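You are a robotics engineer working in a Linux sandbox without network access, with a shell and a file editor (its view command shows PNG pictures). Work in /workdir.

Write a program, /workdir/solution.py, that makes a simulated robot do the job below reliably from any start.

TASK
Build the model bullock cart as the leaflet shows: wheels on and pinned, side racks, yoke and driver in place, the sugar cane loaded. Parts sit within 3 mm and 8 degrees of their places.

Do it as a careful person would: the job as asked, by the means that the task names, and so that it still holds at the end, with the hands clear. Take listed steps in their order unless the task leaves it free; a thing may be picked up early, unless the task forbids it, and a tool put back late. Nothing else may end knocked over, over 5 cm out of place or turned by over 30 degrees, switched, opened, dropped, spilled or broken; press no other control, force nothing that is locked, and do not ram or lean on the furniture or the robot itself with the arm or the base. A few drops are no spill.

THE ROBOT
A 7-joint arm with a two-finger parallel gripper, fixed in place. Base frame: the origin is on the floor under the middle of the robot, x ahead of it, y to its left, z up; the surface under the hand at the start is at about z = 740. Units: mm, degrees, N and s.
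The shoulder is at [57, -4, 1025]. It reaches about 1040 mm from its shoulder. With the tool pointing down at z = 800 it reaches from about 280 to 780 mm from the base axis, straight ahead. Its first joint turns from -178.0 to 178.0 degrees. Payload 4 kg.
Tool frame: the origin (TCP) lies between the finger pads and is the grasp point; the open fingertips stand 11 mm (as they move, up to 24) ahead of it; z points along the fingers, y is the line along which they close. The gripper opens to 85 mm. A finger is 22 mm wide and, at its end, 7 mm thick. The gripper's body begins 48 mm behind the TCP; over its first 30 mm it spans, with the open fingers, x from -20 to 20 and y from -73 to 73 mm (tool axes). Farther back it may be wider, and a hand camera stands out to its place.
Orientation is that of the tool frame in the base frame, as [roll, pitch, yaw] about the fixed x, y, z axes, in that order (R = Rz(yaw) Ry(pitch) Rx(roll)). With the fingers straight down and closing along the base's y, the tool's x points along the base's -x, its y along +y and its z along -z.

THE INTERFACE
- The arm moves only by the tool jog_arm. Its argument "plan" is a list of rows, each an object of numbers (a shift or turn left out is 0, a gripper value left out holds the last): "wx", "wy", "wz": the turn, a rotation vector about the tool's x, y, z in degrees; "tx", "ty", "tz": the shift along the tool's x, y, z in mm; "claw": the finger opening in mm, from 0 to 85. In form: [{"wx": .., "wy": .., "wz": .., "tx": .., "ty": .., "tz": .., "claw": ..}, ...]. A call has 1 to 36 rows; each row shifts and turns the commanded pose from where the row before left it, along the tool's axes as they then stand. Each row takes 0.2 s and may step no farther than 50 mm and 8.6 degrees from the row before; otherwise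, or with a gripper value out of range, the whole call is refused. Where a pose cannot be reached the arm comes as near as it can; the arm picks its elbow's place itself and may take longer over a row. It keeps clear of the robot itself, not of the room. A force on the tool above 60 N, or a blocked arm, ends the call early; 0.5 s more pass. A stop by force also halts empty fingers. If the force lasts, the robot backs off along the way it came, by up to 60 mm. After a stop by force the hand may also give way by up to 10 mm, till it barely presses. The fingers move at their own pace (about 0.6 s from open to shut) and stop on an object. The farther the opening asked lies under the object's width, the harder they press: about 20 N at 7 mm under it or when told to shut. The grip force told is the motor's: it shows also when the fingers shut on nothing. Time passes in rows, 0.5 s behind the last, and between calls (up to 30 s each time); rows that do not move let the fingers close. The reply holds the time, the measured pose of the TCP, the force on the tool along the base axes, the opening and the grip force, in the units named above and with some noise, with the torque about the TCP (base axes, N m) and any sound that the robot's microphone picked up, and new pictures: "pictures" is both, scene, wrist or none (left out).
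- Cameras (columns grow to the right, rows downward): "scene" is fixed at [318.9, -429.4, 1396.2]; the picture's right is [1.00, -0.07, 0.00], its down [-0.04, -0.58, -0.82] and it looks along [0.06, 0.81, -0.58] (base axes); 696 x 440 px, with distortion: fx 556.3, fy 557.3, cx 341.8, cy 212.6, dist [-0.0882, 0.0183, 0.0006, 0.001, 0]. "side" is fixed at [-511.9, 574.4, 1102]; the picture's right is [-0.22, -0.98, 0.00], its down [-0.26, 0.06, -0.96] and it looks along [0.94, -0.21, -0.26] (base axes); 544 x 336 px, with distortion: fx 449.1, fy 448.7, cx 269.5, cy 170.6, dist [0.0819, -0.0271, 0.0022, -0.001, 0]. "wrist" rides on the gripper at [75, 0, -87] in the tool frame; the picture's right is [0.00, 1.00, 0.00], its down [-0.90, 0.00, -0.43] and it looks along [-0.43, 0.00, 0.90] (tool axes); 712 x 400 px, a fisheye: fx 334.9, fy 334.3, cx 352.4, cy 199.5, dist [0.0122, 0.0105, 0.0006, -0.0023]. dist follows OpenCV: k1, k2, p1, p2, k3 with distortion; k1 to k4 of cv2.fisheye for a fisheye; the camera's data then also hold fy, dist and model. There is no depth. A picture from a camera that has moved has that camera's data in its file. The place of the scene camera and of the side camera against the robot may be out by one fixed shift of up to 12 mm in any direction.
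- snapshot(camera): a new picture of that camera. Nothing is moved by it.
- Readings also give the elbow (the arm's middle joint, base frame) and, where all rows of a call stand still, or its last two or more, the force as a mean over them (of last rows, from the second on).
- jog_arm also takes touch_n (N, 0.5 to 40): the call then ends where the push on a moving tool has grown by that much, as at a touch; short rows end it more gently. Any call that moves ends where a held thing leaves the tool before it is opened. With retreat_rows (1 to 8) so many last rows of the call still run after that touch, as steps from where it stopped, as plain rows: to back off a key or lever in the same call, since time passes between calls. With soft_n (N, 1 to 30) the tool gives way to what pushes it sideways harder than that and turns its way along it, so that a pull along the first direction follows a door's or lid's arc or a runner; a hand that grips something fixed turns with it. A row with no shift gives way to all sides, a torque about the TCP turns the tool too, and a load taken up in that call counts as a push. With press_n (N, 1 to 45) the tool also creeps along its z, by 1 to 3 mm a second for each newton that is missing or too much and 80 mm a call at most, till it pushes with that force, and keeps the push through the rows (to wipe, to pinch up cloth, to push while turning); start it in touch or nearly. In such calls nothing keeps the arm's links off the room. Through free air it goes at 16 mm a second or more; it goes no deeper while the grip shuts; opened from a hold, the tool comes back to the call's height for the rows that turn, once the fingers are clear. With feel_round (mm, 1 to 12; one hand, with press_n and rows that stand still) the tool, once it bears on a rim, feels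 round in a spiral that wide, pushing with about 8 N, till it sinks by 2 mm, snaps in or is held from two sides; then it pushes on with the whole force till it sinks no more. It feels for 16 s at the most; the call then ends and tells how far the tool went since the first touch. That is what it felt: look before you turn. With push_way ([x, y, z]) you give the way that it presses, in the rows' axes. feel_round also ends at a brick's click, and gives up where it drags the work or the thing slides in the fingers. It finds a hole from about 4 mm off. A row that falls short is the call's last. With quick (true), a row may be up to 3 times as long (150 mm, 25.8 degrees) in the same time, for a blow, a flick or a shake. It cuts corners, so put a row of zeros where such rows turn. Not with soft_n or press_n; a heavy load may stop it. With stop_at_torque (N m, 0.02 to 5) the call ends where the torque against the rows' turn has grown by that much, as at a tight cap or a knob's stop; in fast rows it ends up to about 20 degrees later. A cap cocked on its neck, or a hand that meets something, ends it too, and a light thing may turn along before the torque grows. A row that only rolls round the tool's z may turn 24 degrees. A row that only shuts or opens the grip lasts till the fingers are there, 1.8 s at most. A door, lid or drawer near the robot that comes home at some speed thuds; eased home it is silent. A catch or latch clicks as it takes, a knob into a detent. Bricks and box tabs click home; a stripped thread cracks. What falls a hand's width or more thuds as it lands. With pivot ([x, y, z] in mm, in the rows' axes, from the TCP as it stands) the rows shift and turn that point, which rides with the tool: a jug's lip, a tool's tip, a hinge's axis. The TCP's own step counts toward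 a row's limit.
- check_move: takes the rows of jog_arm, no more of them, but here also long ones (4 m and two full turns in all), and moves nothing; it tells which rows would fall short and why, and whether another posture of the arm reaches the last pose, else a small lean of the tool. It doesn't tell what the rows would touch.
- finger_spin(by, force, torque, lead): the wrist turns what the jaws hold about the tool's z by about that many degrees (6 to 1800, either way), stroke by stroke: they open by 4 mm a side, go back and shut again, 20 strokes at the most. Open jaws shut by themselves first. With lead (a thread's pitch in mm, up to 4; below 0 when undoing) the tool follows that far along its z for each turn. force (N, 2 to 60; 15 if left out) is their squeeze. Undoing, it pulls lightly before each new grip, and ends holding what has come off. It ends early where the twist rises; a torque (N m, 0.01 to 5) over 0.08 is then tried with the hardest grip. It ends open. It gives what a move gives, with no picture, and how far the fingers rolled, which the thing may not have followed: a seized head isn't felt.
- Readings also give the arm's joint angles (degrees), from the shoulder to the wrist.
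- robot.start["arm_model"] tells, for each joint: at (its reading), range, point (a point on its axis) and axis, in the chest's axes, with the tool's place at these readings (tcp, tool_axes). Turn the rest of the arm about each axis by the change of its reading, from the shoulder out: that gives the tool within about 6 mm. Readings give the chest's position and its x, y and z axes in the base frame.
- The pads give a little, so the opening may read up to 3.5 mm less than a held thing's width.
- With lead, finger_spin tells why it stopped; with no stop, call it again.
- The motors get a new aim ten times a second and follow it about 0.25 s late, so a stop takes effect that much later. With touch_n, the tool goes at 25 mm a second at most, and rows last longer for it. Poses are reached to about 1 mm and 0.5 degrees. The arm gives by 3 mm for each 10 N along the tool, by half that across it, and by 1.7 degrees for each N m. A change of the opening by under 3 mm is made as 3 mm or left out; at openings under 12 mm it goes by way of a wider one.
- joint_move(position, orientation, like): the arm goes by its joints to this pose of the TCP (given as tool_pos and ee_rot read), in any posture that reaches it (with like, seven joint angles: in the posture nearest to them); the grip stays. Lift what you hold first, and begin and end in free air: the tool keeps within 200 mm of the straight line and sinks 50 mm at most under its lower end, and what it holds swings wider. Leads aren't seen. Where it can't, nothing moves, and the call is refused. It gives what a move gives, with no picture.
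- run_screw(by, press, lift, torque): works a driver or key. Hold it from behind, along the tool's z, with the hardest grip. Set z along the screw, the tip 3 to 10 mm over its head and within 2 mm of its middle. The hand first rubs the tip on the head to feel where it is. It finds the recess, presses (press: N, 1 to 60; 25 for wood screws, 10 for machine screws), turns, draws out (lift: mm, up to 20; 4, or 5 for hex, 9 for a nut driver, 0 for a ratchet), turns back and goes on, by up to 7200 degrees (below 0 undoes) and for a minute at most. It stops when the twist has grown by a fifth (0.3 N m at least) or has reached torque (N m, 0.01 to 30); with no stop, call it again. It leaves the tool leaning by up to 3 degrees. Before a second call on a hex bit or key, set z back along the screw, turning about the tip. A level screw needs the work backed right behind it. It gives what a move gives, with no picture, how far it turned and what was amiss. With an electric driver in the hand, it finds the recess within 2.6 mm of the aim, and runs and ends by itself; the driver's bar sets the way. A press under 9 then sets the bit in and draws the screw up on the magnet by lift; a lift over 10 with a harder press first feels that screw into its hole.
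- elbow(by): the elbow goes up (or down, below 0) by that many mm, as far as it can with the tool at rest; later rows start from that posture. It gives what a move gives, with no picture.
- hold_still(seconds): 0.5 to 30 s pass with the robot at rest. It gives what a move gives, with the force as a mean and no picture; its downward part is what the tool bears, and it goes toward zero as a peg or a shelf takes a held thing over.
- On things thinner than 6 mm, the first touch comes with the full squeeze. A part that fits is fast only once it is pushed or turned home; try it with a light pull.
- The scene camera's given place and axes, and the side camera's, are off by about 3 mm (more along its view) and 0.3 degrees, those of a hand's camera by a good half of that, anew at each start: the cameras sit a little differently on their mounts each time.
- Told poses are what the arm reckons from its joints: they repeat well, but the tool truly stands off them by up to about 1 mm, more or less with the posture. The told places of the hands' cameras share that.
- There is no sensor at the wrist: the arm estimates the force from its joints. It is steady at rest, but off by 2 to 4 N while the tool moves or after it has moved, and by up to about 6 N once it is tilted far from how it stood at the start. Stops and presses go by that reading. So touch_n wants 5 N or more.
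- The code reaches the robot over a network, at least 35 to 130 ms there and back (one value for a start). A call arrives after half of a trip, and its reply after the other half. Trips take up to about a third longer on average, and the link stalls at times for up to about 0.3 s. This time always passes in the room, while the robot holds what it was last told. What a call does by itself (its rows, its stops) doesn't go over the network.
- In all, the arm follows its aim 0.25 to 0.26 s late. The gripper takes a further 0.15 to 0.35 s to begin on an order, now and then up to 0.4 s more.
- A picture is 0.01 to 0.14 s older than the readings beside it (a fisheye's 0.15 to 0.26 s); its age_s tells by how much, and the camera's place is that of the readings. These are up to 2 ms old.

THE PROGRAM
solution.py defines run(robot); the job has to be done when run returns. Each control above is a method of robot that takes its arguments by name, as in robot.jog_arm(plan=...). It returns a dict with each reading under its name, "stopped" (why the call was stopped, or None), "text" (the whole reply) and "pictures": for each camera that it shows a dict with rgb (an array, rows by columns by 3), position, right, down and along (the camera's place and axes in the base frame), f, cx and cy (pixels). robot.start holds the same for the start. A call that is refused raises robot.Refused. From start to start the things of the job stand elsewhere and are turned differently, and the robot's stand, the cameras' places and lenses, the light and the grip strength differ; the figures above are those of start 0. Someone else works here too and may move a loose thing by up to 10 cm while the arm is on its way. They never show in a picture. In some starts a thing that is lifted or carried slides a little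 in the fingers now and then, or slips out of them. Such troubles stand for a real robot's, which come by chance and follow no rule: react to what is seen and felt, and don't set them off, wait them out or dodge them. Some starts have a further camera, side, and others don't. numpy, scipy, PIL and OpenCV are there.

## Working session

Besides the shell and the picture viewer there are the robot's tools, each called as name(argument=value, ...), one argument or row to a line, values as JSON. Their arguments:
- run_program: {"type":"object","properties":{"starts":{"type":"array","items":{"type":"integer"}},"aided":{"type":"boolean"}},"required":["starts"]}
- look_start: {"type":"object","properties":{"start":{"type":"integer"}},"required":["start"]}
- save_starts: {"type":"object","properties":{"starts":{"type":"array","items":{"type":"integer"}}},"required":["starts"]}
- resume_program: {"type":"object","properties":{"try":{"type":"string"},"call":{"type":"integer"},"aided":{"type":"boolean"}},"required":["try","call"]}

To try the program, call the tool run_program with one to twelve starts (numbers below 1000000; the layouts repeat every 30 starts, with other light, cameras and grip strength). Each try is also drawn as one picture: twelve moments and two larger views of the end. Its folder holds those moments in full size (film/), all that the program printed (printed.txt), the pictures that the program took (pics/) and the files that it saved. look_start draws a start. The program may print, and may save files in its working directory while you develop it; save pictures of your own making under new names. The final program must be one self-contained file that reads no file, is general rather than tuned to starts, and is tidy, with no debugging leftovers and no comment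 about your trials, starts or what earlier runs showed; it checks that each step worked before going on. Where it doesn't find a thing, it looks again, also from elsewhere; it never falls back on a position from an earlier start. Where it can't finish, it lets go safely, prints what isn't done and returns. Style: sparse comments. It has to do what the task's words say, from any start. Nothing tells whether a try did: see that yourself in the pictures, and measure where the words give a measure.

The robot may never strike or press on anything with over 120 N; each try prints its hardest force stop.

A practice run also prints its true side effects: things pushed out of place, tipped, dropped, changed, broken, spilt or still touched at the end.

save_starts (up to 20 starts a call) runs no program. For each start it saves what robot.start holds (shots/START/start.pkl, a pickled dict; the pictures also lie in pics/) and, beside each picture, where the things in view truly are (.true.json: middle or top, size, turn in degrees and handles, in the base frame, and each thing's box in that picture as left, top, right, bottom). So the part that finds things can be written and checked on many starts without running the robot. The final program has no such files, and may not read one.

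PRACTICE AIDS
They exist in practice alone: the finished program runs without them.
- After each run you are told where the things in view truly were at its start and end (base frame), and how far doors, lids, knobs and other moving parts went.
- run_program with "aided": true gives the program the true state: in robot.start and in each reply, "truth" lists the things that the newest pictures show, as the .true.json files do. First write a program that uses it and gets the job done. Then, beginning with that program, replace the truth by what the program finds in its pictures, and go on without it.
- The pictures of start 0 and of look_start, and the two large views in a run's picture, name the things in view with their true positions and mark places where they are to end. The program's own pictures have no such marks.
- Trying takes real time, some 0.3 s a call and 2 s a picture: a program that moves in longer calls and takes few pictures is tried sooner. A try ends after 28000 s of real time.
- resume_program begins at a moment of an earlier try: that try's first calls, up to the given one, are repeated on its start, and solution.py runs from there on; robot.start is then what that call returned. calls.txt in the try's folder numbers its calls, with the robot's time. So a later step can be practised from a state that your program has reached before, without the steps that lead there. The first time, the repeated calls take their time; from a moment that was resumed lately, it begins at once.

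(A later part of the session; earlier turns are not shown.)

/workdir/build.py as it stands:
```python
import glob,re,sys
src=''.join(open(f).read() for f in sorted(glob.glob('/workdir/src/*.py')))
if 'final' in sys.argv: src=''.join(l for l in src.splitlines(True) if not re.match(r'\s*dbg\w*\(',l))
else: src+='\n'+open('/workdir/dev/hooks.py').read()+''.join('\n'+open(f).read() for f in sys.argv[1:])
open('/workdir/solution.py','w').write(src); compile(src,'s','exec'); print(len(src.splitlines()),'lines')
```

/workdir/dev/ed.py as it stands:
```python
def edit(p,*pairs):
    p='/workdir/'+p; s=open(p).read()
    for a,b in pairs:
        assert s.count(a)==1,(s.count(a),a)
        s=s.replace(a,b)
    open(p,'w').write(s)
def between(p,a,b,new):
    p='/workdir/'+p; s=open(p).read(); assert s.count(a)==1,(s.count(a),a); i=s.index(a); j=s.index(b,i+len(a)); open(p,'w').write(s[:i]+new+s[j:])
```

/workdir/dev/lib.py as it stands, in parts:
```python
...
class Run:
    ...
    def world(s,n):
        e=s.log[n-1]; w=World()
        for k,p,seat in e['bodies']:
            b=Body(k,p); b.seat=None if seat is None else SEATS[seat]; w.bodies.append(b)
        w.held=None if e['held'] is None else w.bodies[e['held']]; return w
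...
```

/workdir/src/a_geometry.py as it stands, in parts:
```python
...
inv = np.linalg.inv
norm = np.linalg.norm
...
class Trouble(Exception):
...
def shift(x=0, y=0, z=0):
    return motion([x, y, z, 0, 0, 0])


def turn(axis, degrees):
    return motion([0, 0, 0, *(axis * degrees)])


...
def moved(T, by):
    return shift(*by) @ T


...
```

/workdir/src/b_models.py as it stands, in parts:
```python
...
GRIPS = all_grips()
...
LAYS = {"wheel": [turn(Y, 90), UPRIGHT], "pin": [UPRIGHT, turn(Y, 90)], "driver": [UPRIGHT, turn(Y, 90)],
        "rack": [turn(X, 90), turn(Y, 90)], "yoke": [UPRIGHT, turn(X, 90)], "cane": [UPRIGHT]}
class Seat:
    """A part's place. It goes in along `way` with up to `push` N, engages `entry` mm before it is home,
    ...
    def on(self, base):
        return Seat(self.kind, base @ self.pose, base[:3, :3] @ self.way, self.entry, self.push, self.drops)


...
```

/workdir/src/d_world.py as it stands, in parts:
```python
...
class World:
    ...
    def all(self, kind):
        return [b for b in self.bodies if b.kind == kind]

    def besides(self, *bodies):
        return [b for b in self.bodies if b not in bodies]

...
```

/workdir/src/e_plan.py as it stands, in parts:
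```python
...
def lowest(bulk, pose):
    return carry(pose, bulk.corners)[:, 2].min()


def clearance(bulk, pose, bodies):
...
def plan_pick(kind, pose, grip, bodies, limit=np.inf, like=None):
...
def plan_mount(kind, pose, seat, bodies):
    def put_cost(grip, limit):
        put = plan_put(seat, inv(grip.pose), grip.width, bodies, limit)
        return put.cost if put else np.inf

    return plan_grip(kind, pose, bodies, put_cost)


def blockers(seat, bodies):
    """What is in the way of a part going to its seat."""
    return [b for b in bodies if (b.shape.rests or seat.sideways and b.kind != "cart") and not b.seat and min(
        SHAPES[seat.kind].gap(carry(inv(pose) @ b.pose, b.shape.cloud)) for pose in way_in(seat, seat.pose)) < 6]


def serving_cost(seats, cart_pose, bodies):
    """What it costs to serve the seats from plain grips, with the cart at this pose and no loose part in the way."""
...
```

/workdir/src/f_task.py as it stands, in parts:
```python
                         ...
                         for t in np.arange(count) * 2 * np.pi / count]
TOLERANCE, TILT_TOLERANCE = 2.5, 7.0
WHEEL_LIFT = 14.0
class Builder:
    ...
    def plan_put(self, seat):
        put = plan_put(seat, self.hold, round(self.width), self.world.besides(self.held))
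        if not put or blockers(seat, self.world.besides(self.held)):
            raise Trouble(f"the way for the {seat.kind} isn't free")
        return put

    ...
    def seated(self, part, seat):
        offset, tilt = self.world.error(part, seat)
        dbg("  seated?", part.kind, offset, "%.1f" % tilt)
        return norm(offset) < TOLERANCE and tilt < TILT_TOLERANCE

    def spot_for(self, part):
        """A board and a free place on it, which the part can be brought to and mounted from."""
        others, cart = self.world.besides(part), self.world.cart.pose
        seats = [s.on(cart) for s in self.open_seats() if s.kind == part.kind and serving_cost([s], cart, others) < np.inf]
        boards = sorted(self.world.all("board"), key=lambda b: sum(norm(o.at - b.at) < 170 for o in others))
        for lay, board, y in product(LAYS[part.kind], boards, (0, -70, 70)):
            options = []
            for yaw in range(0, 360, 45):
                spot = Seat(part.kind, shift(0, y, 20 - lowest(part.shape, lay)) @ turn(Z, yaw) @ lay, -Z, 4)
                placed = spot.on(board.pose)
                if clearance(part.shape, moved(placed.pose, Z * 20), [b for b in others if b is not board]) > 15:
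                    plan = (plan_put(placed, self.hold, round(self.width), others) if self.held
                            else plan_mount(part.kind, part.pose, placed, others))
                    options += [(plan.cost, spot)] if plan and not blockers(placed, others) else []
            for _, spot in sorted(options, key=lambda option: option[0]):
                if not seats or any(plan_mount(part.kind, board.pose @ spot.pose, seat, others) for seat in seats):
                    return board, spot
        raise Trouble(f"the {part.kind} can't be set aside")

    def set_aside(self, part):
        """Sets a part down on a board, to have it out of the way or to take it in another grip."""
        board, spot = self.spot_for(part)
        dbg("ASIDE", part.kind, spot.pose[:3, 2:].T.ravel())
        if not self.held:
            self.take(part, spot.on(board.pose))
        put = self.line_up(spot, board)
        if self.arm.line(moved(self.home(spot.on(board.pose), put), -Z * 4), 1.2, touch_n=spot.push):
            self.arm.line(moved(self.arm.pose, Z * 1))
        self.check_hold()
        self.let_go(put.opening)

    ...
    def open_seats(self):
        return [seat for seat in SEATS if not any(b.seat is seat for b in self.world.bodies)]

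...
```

View /workdir/pics/m.png

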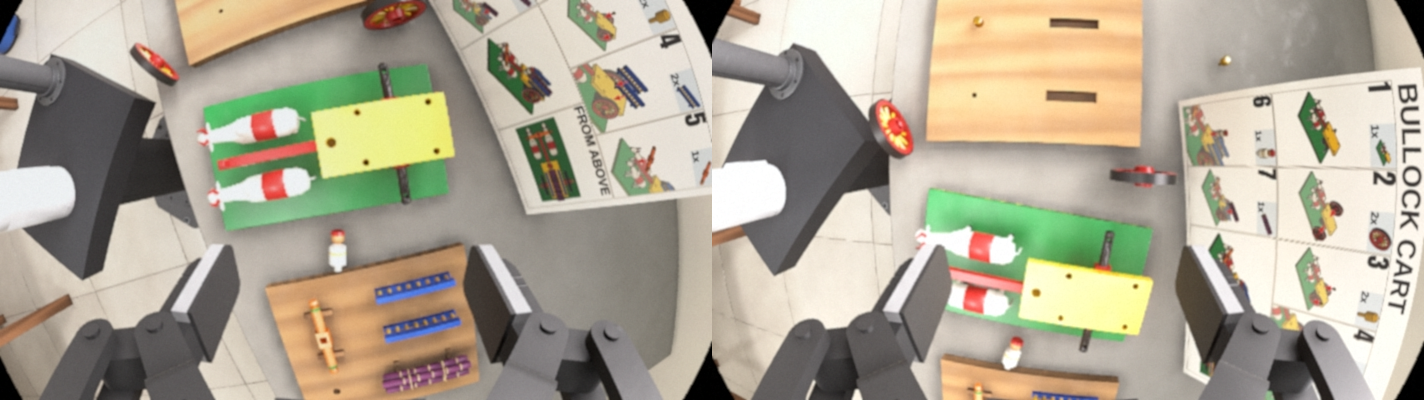

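```bash
cd /workdir && export OMP_NUM_THREADS=1 OPENBLAS_NUM_THREADS=1 && python - <<'EOF'
exec(open('dev/ed.py').read())
between('src/f_task.py','    def spot_for(self, part):','    def set_aside(self, part):','''    def holds(self, part):
        """How the part is held or could be, cheapest first: rows of cost, pose in the tool frame and width."""
        if self.held:
            return [(0, self.hold, round(self.width))]
        picks = [plan_pick(part.kind, part.pose, grip, self.world.besides(part)) for grip in GRIPS[part.kind]]
        return sorted(((p.cost + p.grip.cost, inv(p.grip.pose), p.grip.width) for p in picks if p), key=lambda h: h[0])

    def spot_for(self, part):
        """A board and a free place on it, which the part can be brought to and mounted from."""
        others, cart, holds = self.world.besides(part), self.world.cart.pose, self.holds(part)
        seats = [s.on(cart) for s in self.open_seats() if s.kind == part.kind and serving_cost([s], cart, others) < np.inf]
        boards = sorted(self.world.all("board"), key=lambda b: sum(norm(o.at - b.at) < 170 for o in others))
        for lay, board, y in product(LAYS[part.kind], boards, (0, -70, 70)):
            options = []
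            for yaw in range(0, 360, 45):
                spot = Seat(part.kind, shift(0, y, 20 - lowest(part.shape, lay)) @ turn(Z, yaw) @ lay, -Z, 4)
                placed, least = spot.on(board.pose), np.inf
                room = clearance(part.shape, moved(placed.pose, Z * 20), [b for b in others if b is not board])
                for cost, hold, width in holds if room > 15 and not blockers(placed, others) else ():
                    put = plan_put(placed, hold, width, others, least - cost)
                    least = cost + put.cost if put else least
                options += [(least, spot)] if least < np.inf else []
            for _, spot in sorted(options, key=lambda option: option[0]):
                if not seats or any(plan_mount(part.kind, board.pose @ spot.pose, seat, others) for seat in seats):
                    return board, spot
        raise Trouble(f"the {part.kind} can't be set aside")

''')
edit('src/f_task.py',
("""        return norm(offset) < TOLERANCE and tilt < TILT_TOLERANCE
""","""        depth = offset @ seat.way
        aside = norm(offset - depth * seat.way)
        return abs(depth) < TOLERANCE and aside < (TOLERANCE if seat.kind == "cane" else PEG_TOLERANCE) and tilt < TILT_TOLERANCE
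"""),
("TOLERANCE, TILT_TOLERANCE = 2.5, 7.0","TOLERANCE, PEG_TOLERANCE, TILT_TOLERANCE = 2.5, 4.0, 7.0"))
EOF
grep -n "seated?" runs/009*/printed.txt runs/010*/printed.txt runs/012*/printed.txt | cut -c1-110 | awk '{print}' | head -90; echo 20 | T=170 xargs -P2 -n1 timeout 280 python dev/sim.py 2>&1 | cut -c1-700 | sort -n
```

```text
runs/009_start27/printed.txt:35:  seated? wheel [-0.  -0.4 -1.2] 0.0
runs/009_start27/printed.txt:51:  seated? wheel [-1.   0.1  0.5] 0.3
runs/009_start27/printed.txt:66:  seated? pin [-0.7  0.3  0.4] 0.5
runs/009_start27/printed.txt:81:  seated? pin [ 0.1 -1.2  0.3] 0.4
runs/009_start27/printed.txt:96:  seated? rack [ 0.5 -0.2 -0.8] 1.6
runs/009_start27/printed.txt:111:  seated? rack [0.2 0.8 0.9] 0.8
runs/009_start27/printed.txt:140:  seated? yoke [0.1 0.  1.2] 0.7
runs/009_start27/printed.txt:155:  seated? driver [-0.9  1.   0.4] 0.6
runs/009_start27/printed.txt:160:  seated? driver [-1.   1.   0.4] 0.5
runs/009_start27/printed.txt:177:  seated? cane [-0.4  0.1  0.5] 2.4
runs/009_start27/printed.txt:180:  seated? cane [-0.5 -0.2 -0.3] 0.8
runs/009_start27/printed.txt:182:  seated? rack [-0.7 -0.5 -0.4] 1.2
runs/009_start27/printed.txt:184:  seated? rack [ 0.4 -0.3 -0.9] 1.8
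runs/009_start27/printed.txt:186:  seated? wheel [ 0.4  0.4 -1.2] 0.8
runs/009_start27/printed.txt:188:  seated? wheel [-1.  -0.2  0.1] 0.8
runs/009_start27/printed.txt:190:  seated? yoke [0.4 0.5 0.2] 0.4
runs/009_start27/printed.txt:192:  seated? driver [-0.5  0.  -0. ] 0.7
runs/009_start27/printed.txt:194:  seated? pin [ 0.8 -2.  -1.1] 0.9
runs/009_start27/printed.txt:196:  seated? pin [-1.4  0.6  1.1] 0.6
runs/009_start3/printed.txt:52:  seated? wheel [-20.6  -0.4  -1. ] 0.4
runs/009_start3/printed.txt:69:  seated? wheel [-2.3 -0.4 -1.1] 0.5
runs/009_start3/printed.txt:73:  seated? wheel [-2.8  0.3 -0.5] 0.1
runs/009_start3/printed.txt:93:  seated? wheel [-11.7  -0.3  -0.7] 0.5
runs/009_start3/printed.txt:110:  seated? wheel [ 0.1 -0.   0.1] 0.5
runs/010_start21/printed.txt:84:  seated? wheel [-5.3  0.5  1. ] 0.6
runs/010_start21/printed.txt:89:  seated? wheel [ 0.9  0.  -0.2] 0.4
runs/010_start3/printed.txt:33:  seated? wheel [ 0.1 -0.1 -1.1] 0.1
runs/010_start3/printed.txt:53:  seated? wheel [-0.3 -0.1 -0.3] 0.6
runs/010_start3/printed.txt:69:  seated? pin [0.  0.7 1. ] 1.3
runs/010_start3/printed.txt:145:  seated? pin [0.8 1.1 2.3] 0.9
runs/010_start3/printed.txt:149:  seated? pin [ 33.5   2.2 -43. ] 152.2
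runs/010_start3/printed.txt:157:  seated? pin [-0.6  2.   0.7] 0.4
runs/010_start3/printed.txt:173:  seated? rack [-3.6  0.1  2.5] 9.6
runs/010_start3/printed.txt:177:  seated? rack [ 0.2  0.1 -0.3] 2.0
runs/010_start3/printed.txt:193:  seated? rack [3.4 0.  1.4] 10.1
runs/010_start3/printed.txt:197:  seated? rack [-0.6  0.   0.8] 2.4
runs/010_start3/printed.txt:219:  seated? yoke [ 0.7 -0.2  1.4] 0.2
runs/010_start3/printed.txt:235:  seated? driver [-0.2 -0.3  0.7] 0.2
runs/010_start3/printed.txt:240:  seated? driver [-0.7 -0.1  0.7] 0.4
runs/010_start3/printed.txt:274:  seated? cane [ 0.4 -2.   0.6] 2.0
runs/010_start3/printed.txt:277:  seated? cane [ 0.4 -2.4  0.9] 2.2
runs/010_start3/printed.txt:280:  seated? cane [ 0.7 -1.9 -1. ] 1.9
runs/010_start3/printed.txt:282:  seated? rack [-0.6  0.6 -1. ] 1.0
runs/010_start3/printed.txt:284:  seated? rack [ 0.5  0.7 -1.4] 2.1
runs/010_start3/printed.txt:286:  seated? wheel [ 1.2  0.7 -1.5] 0.1
runs/010_start3/printed.txt:288:  seated? wheel [ 0.4  0.6 -1. ] 0.1
runs/010_start3/printed.txt:290:  seated? yoke [-0.3 -0.9 -1.3] 1.0
runs/010_start3/printed.txt:292:  seated? driver [-0.6  0.2 -0.6] 0.3
runs/010_start3/printed.txt:294:  seated? pin [ 1.3  1.5 -1.9] 0.3
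runs/010_start3/printed.txt:297:  seated? pin [ 0.4  1.1 -0.7] 1.4
runs/010_start3/printed.txt:299:  seated? pin [-1.6  1.3  0.4] 0.3
runs/012_start0/printed.txt:41:  seated? wheel [ 0.7 -0.  -1.2] 0.2
runs/012_start0/printed.txt:87:  seated? wheel [-0.5  0.1 -0.5] 0.1
runs/012_start0/printed.txt:103:  seated? pin [-55.5 117.9 -49.5] 0.6
runs/012_start21/printed.txt:48:  seated? wheel [ 0.4 -0.2 -0.8] 0.2
runs/012_start21/printed.txt:84:  seated? wheel [ 1.2 -0.  -0.5] 0.3
runs/012_start21/printed.txt:100:  seated? pin [ 0.2  1.2 -0.9] 1.4
runs/012_start21/printed.txt:116:  seated? pin [-0.7  0.2 -0.1] 0.9
runs/012_start21/printed.txt:132:  seated? rack [-0.6 -0.4 -0.4] 1.6
runs/012_start21/printed.txt:148:  seated? rack [-0.2  0.1 -0.3] 1.0
runs/012_start21/printed.txt:166:  seated? yoke [-0.8  0.8  1.3] 0.4
runs/012_start21/printed.txt:182:  seated? driver [ 0.2 -0.   1.5] 0.3
runs/012_start21/printed.txt:187:  seated? driver [-0.6  0.1  0.8] 0.3
runs/012_start21/printed.txt:208:  seated? cane [ 0.3 -2.   0.5] 1.7
runs/012_start21/printed.txt:211:  seated? cane [0.2 2.  0.9] 0.5
runs/012_start21/printed.txt:213:  seated? rack [-0.5 -0.3 -0.1] 1.1
runs/012_start21/printed.txt:215:  seated? rack [ 0.5  0.  -0.1] 1.1
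runs/012_start21/printed.txt:217:  seated? wheel [ 0.2  0.6 -0.4] 0.4
runs/012_start21/printed.txt:219:  seated? wheel [ 1.7 -0.4 -0.1] 0.2
runs/012_start21/printed.txt:221:  seated? yoke [-0.6  0.3  1. ] 0.3
runs/012_start21/printed.txt:223:  seated? driver [-0.4 -0.1  0.4] 0.5
runs/012_start21/printed.txt:225:  seated? pin [-0.3  0.7 -0.2] 0.1
runs/012_start21/printed.txt:227:  seated? pin [ 0.1  1.1 -2.4] 0.4
runs/012_start21/printed.txt:230:  seated? pin [ 0.4  1.6 -0.1] 1.2
20 ok 40s pics 86 unreach 0  | pin:g4/31°/+16; ASIDE driver[1,1,0]; driver:g19/0°/+16; driver:g8/44°/+16
```

```bash
cd /workdir && python build.py
```

```text
1877 lines
```

run_program(
  starts=[0,140,127,124],
  aided=true,
)

```text
start 0: the program ran to its end; ended at 645 s after 351 calls; force stops 0; side effects: none; picture: runs/015_start0/film.png
truly, at the start (base frame, mm): model cart with bullocks middle [358.0, 360.0, 786.0], turned -48.0 degrees; cart wheel middle [24.0, 479.0, 782.0], turned 14.0 degrees; brass linch pin middle [71.0, 559.0, 760.0], turned -45.0 degrees; cart wheel middle [230.0, 577.0, 788.0], turned -45.0 degrees; brass linch pin middle [426.0, 596.0, 754.0], turned -54.0 degrees; side rack middle [556.0, 264.0, 773.0], turned -38.0 degrees; side rack middle [603.0, 227.0, 773.0], turned -38.0 degrees; yoke middle [511.0, 127.0, 774.0], turned -38.0 degrees; driver doll middle [427.0, 92.0, 770.0], turned 80.0 degrees; sugar cane bundle middle [666.0, 170.0, 780.0], turned -38.0 degrees; load board middle [585.0, 165.0, 754.0], turned -38.0 degrees
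truly, at the end (base frame, mm): model cart with bullocks middle [358.0, 360.0, 786.0], turned -48.0 degrees; cart wheel middle [388.0, 460.0, 795.0], turned -48.0 degrees; brass linch pin middle [475.0, 366.0, 802.0], turned -99.0 degrees; cart wheel middle [461.0, 381.0, 795.0], turned -48.0 degrees; brass linch pin middle [375.0, 476.0, 802.0], turned -81.0 degrees; side rack middle [443.0, 400.0, 831.0], turned -48.0 degrees; side rack middle [406.0, 441.0, 831.0], turned -48.0 degrees; yoke middle [277.0, 289.0, 820.0], turned -48.0 degrees; driver doll middle [370.0, 372.0, 838.0], turned -48.0 degrees; sugar cane bundle middle [431.0, 426.0, 833.0], turned -48.0 degrees; load board middle [585.0, 165.0, 754.0], turned -38.0 degrees
.48 0.93 err [0.2 0.1 0. ] tilt 0/0
locate cart 86,87 [424.6 421.2 740. ] 0.49 0.77 0.75 0.99 err [ 0.7  0.2 -0.1] tilt 0/0
  seated? driver [-0.8  0.3  0.6] 0.2
  gaze -0.8733079367021901 0.21
locate cane 90,91 [665.1 169.5 780.3] 0.23 0.80 0.80 0.77 err [-0.9 -0.5  0.3] tilt 1/0
PICK cane call 317 t 858 grip 5 open 49 slope 1 roll 34 cost 5
preclose cane 90,91,92 [665.3 169.7 780.3] 0.29 0.77 0.75 0.74 err [-0.7 -0.3  0.3] tilt 1/0
  closed 34.3
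  off grip [ 0.5  0.4 -0.2 -1.4 -0.4 -0.3]
  seeming 93 0.66 [-0.   0.3 -0.1 -0.6  0.2 -0.3]
  track 94 k 0 1.69/1.69 [-0.  0. -0. -0. -0. -0.] err [-0.9 -0.9  0.7] tilt 1/0
  track 95 k 0 1.58/1.58 [ 0. -0.  0. -0.  0.  0.] err [-0.8 -1.   0.6] tilt 0/1
locate cart 95 [424.7 420.9 738.9] 0.13 0.94 0.89 0.97 err [ 0.5  0.4 -1.1] tilt 0/0
  track 96 k 0 1.60/1.60 [ 0. -0. -0. -0.  0. -0.] err [-0.9 -0.8  0.5] tilt 0/1
locate cart 95,96 [424.5 420.7 739.6] 0.21 0.85 0.81 0.91 err [ 0.4  0.1 -0.4] tilt 0/0
PUT cane call 334 drop 0 open 46 slope 0 roll -5 cost 20
  peck [0. 0.] left 1.0 [0.1 0.2] True
locate cane 97,98 [431.2 426.5 832.9] 0.23 0.78 0.76 0.76 err [ 0.2  0.5 -0.1] tilt 0/0
locate cart 97,98 [424.8 420.9 739.5] 0.35 0.87 0.85 0.90 err [ 0.9 -0.  -0.5] tilt 0/0
  seated? cane [-0.   1.5  0.4] 0.4
locate cart 99,100 [424.1 420.5 738.7] 0.49 0.82 0.80 0.93 err [ 0.3 -0.4 -1.3] tilt 0/0
final cane 99,100 [429.3 425.1 832. ] 0.24 0.80 0.79 0.79 err [-1.7 -0.9 -1. ] tilt 0/0
  seated? cane [-0.1 -0.   0.3] 0.3
final rack 99,100 [405.8 440.7 829.2] 0.46 0.79 0.58 0.95 err [-0.2 -0.3 -1.8] tilt 1/0
  seated? rack [ 0.6 -0.1 -0.6] 1.3
final rack 99,100 [442.4 400.1 829.3] 0.44 0.77 0.56 0.95 err [-0.6  0.1 -1.7] tilt 1/0
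  seated? rack [-0.8 -0.1 -0.3] 1.1
final wheel 99,100 [461.1 380.5 794.1] 0.21 0.73 0.50 0.83 err [ 0.1 -0.5 -0.9] tilt 90/3
  seated? wheel [ 0.   0.5 -0.5] 0.3
final wheel 99,100 [388.2 460.6 794.2] 0.21 0.72 0.42 0.85 err [ 0.2  0.6 -0.8] tilt 90/37
  seated? wheel [ 0.4  0.2 -0.6] 0.4
final yoke 99,100 [276.3 287.3 818.9] 0.50 0.83 0.27 0.94 err [-0.7 -1.7 -1.1] tilt 1/0
  seated? yoke [-0.5 -0.6  0.1] 1.3
final driver 99,100 [369.3 371.5 836.3] 0.30 0.80 0.66 0.90 err [-0.7 -0.5 -1.7] tilt 0/0
  seated? driver [-0.6  0.5  0.1] 0.2
final pin 99,100 [374.  475.6 800.4] 0.17 0.85 0.77 0.88 err [-1.  -0.4 -1.6] tilt 0/4
  seated? pin [-0.3 -0.2 -0.4] 0.5
final pin 99,100 [475.3 365.9 800.2] 0.15 0.70 0.49 0.92 err [ 0.3 -0.1 -1.8] tilt 0/7
  seated? pin [ 0.4  1.3 -0.3] 0.4
The cart is built.

start 140: the program ran to its end; ended at 704 s after 389 calls; force stops 0; side effects: none; picture: runs/015_start140/film.png
truly, at the start (base frame, mm): model cart with bullocks middle [467.0, 271.0, 786.0], turned -53.0 degrees; cart wheel middle [469.0, 467.0, 782.0], turned -45.0 degrees; brass linch pin middle [177.0, 453.0, 760.0], turned -45.0 degrees; cart wheel middle [203.0, 275.0, 782.0], turned 72.0 degrees; brass linch pin middle [435.0, 667.0, 754.0], turned 125.0 degrees; side rack middle [656.0, 164.0, 773.0], turned -50.0 degrees; side rack middle [694.0, 118.0, 773.0], turned -50.0 degrees; yoke middle [585.0, 39.0, 774.0], turned -50.0 degrees; driver doll middle [547.0, 157.0, 751.0], turned -153.0 degrees; sugar cane bundle middle [745.0, 50.0, 780.0], turned -50.0 degrees; wheel board middle [258.0, 477.0, 750.0], turned -45.0 degrees
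truly, at the end (base frame, mm): model cart with bullocks middle [466.0, 271.0, 786.0], turned -53.0 degrees; cart wheel middle [571.0, 283.0, 795.0], turned -53.0 degrees; brass linch pin middle [584.0, 266.0, 802.0], turned -152.0 degrees; cart wheel middle [506.0, 368.0, 795.0], turned -53.0 degrees; brass linch pin middle [493.0, 384.0, 802.0], turned 59.0 degrees; side rack middle [521.0, 347.0, 831.0], turned -53.0 degrees; side rack middle [555.0, 303.0, 831.0], turned -53.0 degrees; yoke middle [380.0, 206.0, 820.0], turned 127.0 degrees; driver doll middle [479.0, 281.0, 838.0], turned -51.0 degrees; sugar cane bundle middle [544.0, 330.0, 833.0], turned 127.0 degrees; wheel board middle [258.0, 477.0, 750.0], turned -45.0 degrees
2] 0.53 0.82 0.79 0.95 err [ 0.6 -0.2  0.2] tilt 0/0
  seated? driver [ 0.1  0.  -0. ] 0.2
  gaze -2.211816543772329 0.20
  gaze -2.211816543772329 0.20
locate cane 103,104 [746.7  50.  779.7] 0.22 0.68 0.67 0.67 err [ 1.7  0.  -0.3] tilt 1/0
PICK cane call 358 t 949 grip 5 open 49 slope 1 roll -142 cost 16
preclose cane 103,104,105 [746.4  50.1 780.1] 0.28 0.67 0.65 0.64 err [1.4 0.1 0.1] tilt 1/0
  closed 34.4
  off grip [-0.1  0.8  0.5 -0.3  0.3 -0.2]
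  seeming 106 0.55 [ 0.2  0.8  0.   0.3  0.1 -0.8]
  track 107 k 0 1.61/1.61 [ 0. -0.  0. -0. -0.  0.] err [ 1.6 -0.6  0.7] tilt 1/0
  track 108 k 0 1.63/1.63 [ 0.  -0.2  0.   0.   0.   0.2] err [-0.5 -0.6  0.4] tilt 0/1
locate cart 108 [538.5 325.8 739.1] 0.13 0.97 0.93 0.88 err [ 1.4  0.2 -0.9] tilt 0/0
  track 109 k 0 1.47/1.47 [-0.  -0.2 -0.   0.  -0.   0.2] err [-1.  -0.6  0.1] tilt 0/1
locate cart 108,109 [538.3 325.5 739.1] 0.21 0.93 0.89 0.85 err [ 1.1  0.  -0.9] tilt 0/0
PUT cane call 371 drop 0 open 46 slope 0 roll 10 cost 17
  peck [0. 0.] left 2.3 [-0.2  0.1] False
locate cane 110,111 [544.9 330.4 832.9] 0.24 0.77 0.74 0.79 err [ 0.9  0.4 -0.1] tilt 2/0
locate cart 110,111 [538.9 325.5 739.9] 0.35 0.80 0.79 0.94 err [ 1.7 -0.1 -0.2] tilt 0/0
  seated? cane [-0.5  0.8  0. ] 2.3
locate cart 112,113 [539.  325.  738.9] 0.49 0.82 0.81 0.92 err [ 1.8 -0.6 -1.1] tilt 0/0
final cane 112,113 [545.7 330.4 832.3] 0.24 0.74 0.70 0.71 err [ 1.7  0.4 -0.7] tilt 1/0
  seated? cane [-0.4  1.7  0.4] 0.9
final rack 112,113 [555.3 302.8 829.7] 0.47 0.80 0.60 0.95 err [ 0.3 -0.2 -1.3] tilt 1/0
  seated? rack [-0.5 -0.2 -0.2] 1.1
final rack 112,113 [522.3 346.9 829.8] 0.47 0.77 0.57 0.96 err [ 1.3 -0.1 -1.2] tilt 1/0
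  seated? rack [ 0.3 -0.2 -0.1] 1.3
final wheel 112,113 [571.5 282.  794.5] 0.20 0.77 0.53 0.86 err [ 0.5 -1.  -0.5] tilt 90/8
  seated? wheel [-0.4  0.3 -0.4] 0.3
final wheel 112,113 [506.9 368.5 794.4] 0.20 0.71 0.48 0.86 err [ 0.9  0.5 -0.6] tilt 90/11
  seated? wheel [ 0.2  0.5 -0.6] 0.3
final yoke 112,113 [379.2 205.8 819.9] 0.52 0.86 0.30 0.94 err [-0.8 -0.2 -0.1] tilt 0/0
  seated? yoke [-0.3 -0.9  0.9] 0.3
final driver 112,113 [479.6 281.1 836.7] 0.30 0.78 0.63 0.87 err [ 0.6  0.1 -1.3] tilt 0/0
  seated? driver [-0.5  0.3  0.3] 0.3
final pin 112,113 [584.9 266.  800.4] 0.18 0.66 0.42 0.95 err [ 0.9  0.  -1.6] tilt 0/7
  seated? pin [ 0.3  1.5 -0.4] 0.4
final pin 112,113 [493.1 383.9 800.5] 0.18 0.88 0.79 0.84 err [ 0.1 -0.1 -1.5] tilt 1/7
  seated? pin [-0.4 -1.4 -0.6] 0.5
The cart is built.

start 127: the program ran to its end; ended at 883 s after 486 calls; force stops 0; side effects: none; picture: runs/015_start127/film.png
truly, at the start (base frame, mm): model cart with bullocks middle [441.0, 428.0, 786.0], turned -45.0 degrees; cart wheel middle [197.0, 865.0, 782.0], turned 106.0 degrees; brass linch pin middle [141.0, 629.0, 760.0], turned -45.0 degrees; cart wheel middle [226.0, 466.0, 782.0], turned 150.0 degrees; brass linch pin middle [326.0, 556.0, 754.0], turned -78.0 degrees; side rack middle [602.0, 353.0, 773.0], turned -34.0 degrees; side rack middle [652.0, 319.0, 773.0], turned -34.0 degrees; yoke middle [568.0, 213.0, 774.0], turned -34.0 degrees; driver doll middle [704.0, 109.0, 770.0], turned 89.0 degrees; sugar cane bundle middle [719.0, 268.0, 780.0], turned -34.0 degrees; wheel board middle [223.0, 654.0, 750.0], turned -45.0 degrees
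truly, at the end (base frame, mm): model cart with bullocks middle [441.0, 428.0, 786.0], turned -45.0 degrees; cart wheel middle [543.0, 454.0, 795.0], turned 135.0 degrees; brass linch pin middle [557.0, 440.0, 802.0], turned -92.0 degrees; cart wheel middle [467.0, 529.0, 795.0], turned 135.0 degrees; brass linch pin middle [452.0, 544.0, 802.0], turned 119.0 degrees; side rack middle [485.0, 511.0, 831.0], turned -45.0 degrees; side rack middle [524.0, 472.0, 831.0], turned -45.0 degrees; yoke middle [365.0, 351.0, 820.0], turned 135.0 degrees; driver doll middle [453.0, 440.0, 838.0], turned -45.0 degrees; sugar cane bundle middle [510.0, 498.0, 833.0], turned -44.0 degrees; load board middle [639.0, 256.0, 754.0], turned -34.0 degrees
 board 135,136 [222.9 654.  739.4] 0.83 0.93 0.91 1.00 err [ -0.1   0.  -10.6] tilt 0/0
PUT cane call 439 drop 0 open 46 slope 8 roll 58 cost 12
locate cane 137,138 [221.7 654.7 775.6] 0.24 0.81 0.81 0.78 err [ 0.7 -0.3  0.6] tilt 1/0
PICK cane call 448 t 1180 grip 3 open 49 slope 9 roll 62 cost 6
preclose cane 137,138,139 [222.  654.6 774.9] 0.29 0.79 0.78 0.76 err [ 1.  -0.4 -0.1] tilt 1/0
  closed 34.4
  off grip [-0.3  0.9  0.9 -0.9  0.  -0.1]
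  seeming 140 0.79 [-0.2  0.6  0.2 -0.   0.4 -0.6]
  track 141 k 0 1.78/1.78 [-0.  -0.1 -0.  -0.  -0.   0.1] err [ 1.1 -1.1 -0.3] tilt 1/0
  track 142 k 0 1.67/1.67 [-0.  -0.1 -0.  -0.  -0.   0.1] err [-0.5 -0.5  0.2] tilt 0/1
locate cart 142 [505.1 492.8 739.2] 0.12 0.93 0.87 0.91 err [ 1.8  0.2 -0.7] tilt 0/0
  track 143 k 0 1.57/1.57 [-0.  -0.  -0.1 -0.  -0.   0. ] err [-1.5 -0.1  0.6] tilt 0/2
locate cart 142,143 [504.6 492.3 738.9] 0.20 0.91 0.88 0.91 err [ 1.2 -0.  -1.1] tilt 0/0
PUT cane call 468 drop 0 open 46 slope 8 roll -1 cost 27
  peck [0. 0.] left 2.2 [-1.1  0.1] False
locate cane 144,145 [510.5 498.3 833. ] 0.23 0.76 0.76 0.83 err [ 0.5  0.3 -0. ] tilt 3/0
locate cart 144,145 [505.  492.  739.2] 0.39 0.85 0.83 0.90 err [ 1.6 -0.4 -0.8] tilt 0/0
  seated? cane [-0.6  1.3  0.8] 2.6
locate cart 146,147 [504.7 491.9 738.3] 0.49 0.82 0.81 0.93 err [ 1.3 -0.6 -1.7] tilt 0/0
final cane 146,147 [510.3 498.  831.9] 0.24 0.75 0.69 0.68 err [ 0.3 -0.  -1.1] tilt 2/0
  seated? cane [-0.5  1.2  0.6] 2.2
final rack 146,147 [524.1 472.3 829. ] 0.46 0.84 0.61 0.94 err [ 0.1  0.3 -2. ] tilt 1/0
  seated? rack [-0.6 -0.3 -0.3] 1.1
final wheel 146,147 [543.6 453.5 794.2] 0.20 0.79 0.55 0.76 err [ 0.6 -0.5 -0.8] tilt 90/82
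  seated? wheel [ 0.3  0.1 -0. ] 0.2
final wheel 146,147 [466.8 530.1 794.1] 0.21 0.73 0.47 0.83 err [-0.2  1.1 -0.9] tilt 90/37
  seated? wheel [ 0.4  0.5 -0.3] 0.3
final yoke 146,147 [364.1 350.5 819.3] 0.52 0.89 0.31 0.97 err [-0.9 -0.5 -0.7] tilt 1/0
  seated? yoke [-0.5 -1.   0.8] 0.7
final driver 146,147 [452.8 439.6 836.2] 0.30 0.73 0.65 0.89 err [-0.2 -0.4 -1.8] tilt 0/0
  seated? driver [-0.2  0.4  0.4] 0.2
final pin 146,147 [451.3 543.9 800.1] 0.18 0.89 0.75 0.86 err [-0.7 -0.1 -1.9] tilt 1/5
  seated? pin [-0.3 -0.7 -0.3] 0.6
final pin 146,147 [556.9 438.8 800.5] 0.17 0.87 0.69 0.74 err [-0.1 -1.2 -1.5] tilt 0/6
  seated? pin [ 0.  -1.   0.3] 0.3
final rack 146,147 [485.3 511.2 829.1] 0.45 0.88 0.62 0.97 err [ 0.3  0.2 -1.9] tilt 1/0
  seated? rack [ 0.5  0.  -0.3] 1.1
The cart is built.

start 124: the program ran to its end; ended at 435 s after 212 calls; force stops 0; side effects: none; picture: runs/015_start124/film.png
truly, at the start (base frame, mm): model cart with bullocks middle [466.0, 413.0, 786.0], turned -45.0 degrees; cart wheel middle [412.0, 648.0, 782.0], turned -126.0 degrees; brass linch pin middle [180.0, 569.0, 760.0], turned -53.0 degrees; cart wheel middle [340.0, 563.0, 788.0], turned -53.0 degrees; brass linch pin middle [151.0, 450.0, 746.0], turned 127.0 degrees; side rack middle [658.0, 305.0, 773.0], turned -57.0 degrees; side rack middle [691.0, 255.0, 773.0], turned -57.0 degrees; yoke middle [573.0, 189.0, 774.0], turned -57.0 degrees; driver doll middle [800.0, 424.0, 751.0], turned -4.0 degrees; sugar cane bundle middle [733.0, 182.0, 780.0], turned -57.0 degrees; load board middle [655.0, 201.0, 754.0], turned -57.0 degrees
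truly, at the end (base frame, mm): model cart with bullocks middle [466.0, 413.0, 786.0], turned -45.0 degrees; cart wheel middle [568.0, 438.0, 795.0], turned -45.0 degrees; brass linch pin middle [583.0, 423.0, 802.0], turned -141.0 degrees; cart wheel middle [493.0, 514.0, 795.0], turned -45.0 degrees; brass linch pin middle [151.0, 450.0, 746.0], turned 127.0 degrees; side rack middle [658.0, 305.0, 773.0], turned -57.0 degrees; side rack middle [691.0, 255.0, 773.0], turned -57.0 degrees; yoke middle [573.0, 189.0, 774.0], turned -57.0 degrees; driver doll middle [800.0, 424.0, 751.0], turned -4.0 degrees; sugar cane bundle middle [733.0, 182.0, 780.0], turned -57.0 degrees; wheel board middle [264.0, 581.0, 750.0], turned -53.0 degrees
.2 475.7 740.1] 0.58 0.88 0.85 0.89 err [ 2.6 -0.7 -0.1] tilt 0/0
  seated? wheel [-1.2 -0.3 -0.5] 0.2
locate pin 39,40 [181.6 569.  760.8] 0.32 0.96 0.86 0.99 err [1.6 0.  0.8] tilt 0/0
PICK pin call 118 t 390 grip 0 open 28 slope 0 roll -35 cost 10
preclose pin 39,40,41 [181.4 568.9 760.3] 0.51 0.95 0.85 0.97 err [ 1.4 -0.1  0.3] tilt 0/0
  closed 12.0
  off grip [-0.1  0.1  0.6  0.2 -0.3 -0. ]
  seeming 42 0.84 [-0.1 -0.3  0.3 -0.2 -0.3 -0. ]
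  track 43 k 0 2.32/2.32 [-0.1  0.  -0.1 -0.  -0.1 -0. ] err [ 1.2  0.2 -0.1] tilt 0/0
  track 44 k 0 1.94/1.94 [-0.1  0.  -0.  -0.  -0.1 -0. ] err [ 1.5 -1.1  0.2] tilt 0/0
locate cart 44 [532.  475.  740.1] 0.23 0.97 0.90 0.94 err [ 2.7 -1.4  0.1] tilt 0/0
  track 45 k 0 2.01/2.01 [-0.  0. -0. -0. -0. -0.] err [ 1.  -1.8  0.2] tilt 0/0
locate cart 44,45 [531.7 475.3 740. ] 0.44 0.96 0.88 0.97 err [ 2.4 -1.3 -0. ] tilt 0/0
PUT pin call 134 drop 0 open 24 slope 0 roll -73 cost 22
  peck [0. 0.] left 0.3 [-0.2 -0.2] False
locate pin 46,47 [584.  422.2 801.9] 0.34 0.86 0.32 0.88 err [ 1.  -0.8 -0.1] tilt 2/3
locate cart 46,47 [531.8 475.4 739.8] 0.54 0.97 0.90 0.99 err [ 2.5 -1.1 -0.2] tilt 0/0
  seated? pin [0.1 0.1 0.2] 1.5
locate pin 48,49 [152.  450.7 745.3] 0.51 0.95 0.95 0.84 err [ 1.   0.7 -0.7] tilt 90/90
Trying again: no grip suits the pin
locate pin 53,54 [152.2 450.2 744.9] 0.47 0.93 0.93 0.87 err [ 1.2  0.2 -1.1] tilt 89/90
locate pin 55,56 [152.1 449.8 745. ] 0.48 0.96 0.96 0.93 err [ 1.1 -0.2 -1. ] tilt 89/90
ASIDE pin [ 0.   0.   1.   0.   0.  33.7]
locate pin 57,58 [152.7 450.4 745.2] 0.36 0.83 0.83 0.89 err [ 1.7  0.4 -0.8] tilt 89/90
Trying again: no grip suits the pin
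locate pin 62,63 [151.8 450.2 746. ] 0.49 0.88 0.88 0.88 err [ 0.8  0.2 -0. ] tilt 89/90
ASIDE pin [ 0.   0.   1.   0.   0.  33.7]
locate pin 64,65 [151.5 449.8 746.3] 0.38 0.81 0.81 0.89 err [ 0.5 -0.2  0.3] tilt 89/90
Trying again: no grip suits the pin
locate pin 69,70 [151.6 450.2 745.5] 0.48 0.91 0.91 0.82 err [ 0.6  0.2 -0.5] tilt 89/90
ASIDE pin [ 0.   0.   1.   0.   0.  33.7]
locate pin 71,72 [151.8 450.2 746.1] 0.40 0.79 0.79 0.97 err [0.8 0.2 0.1] tilt 89/90
Trying again: no grip suits the pin
locate pin 76,77 [151.6 450.2 746.1] 0.49 0.90 0.90 0.81 err [0.6 0.2 0.1] tilt 89/90
ASIDE pin [ 0.   0.   1.   0.   0.  33.7]
locate pin 78,79 [151.2 449.6 746.8] 0.38 0.81 0.81 0.90 err [ 0.2 -0.4  0.8] tilt 89/90
Trying again: no grip suits the pin
Not done (no grip suits the pin); still to fit: pin, rack, rack, yoke, driver, cane
```

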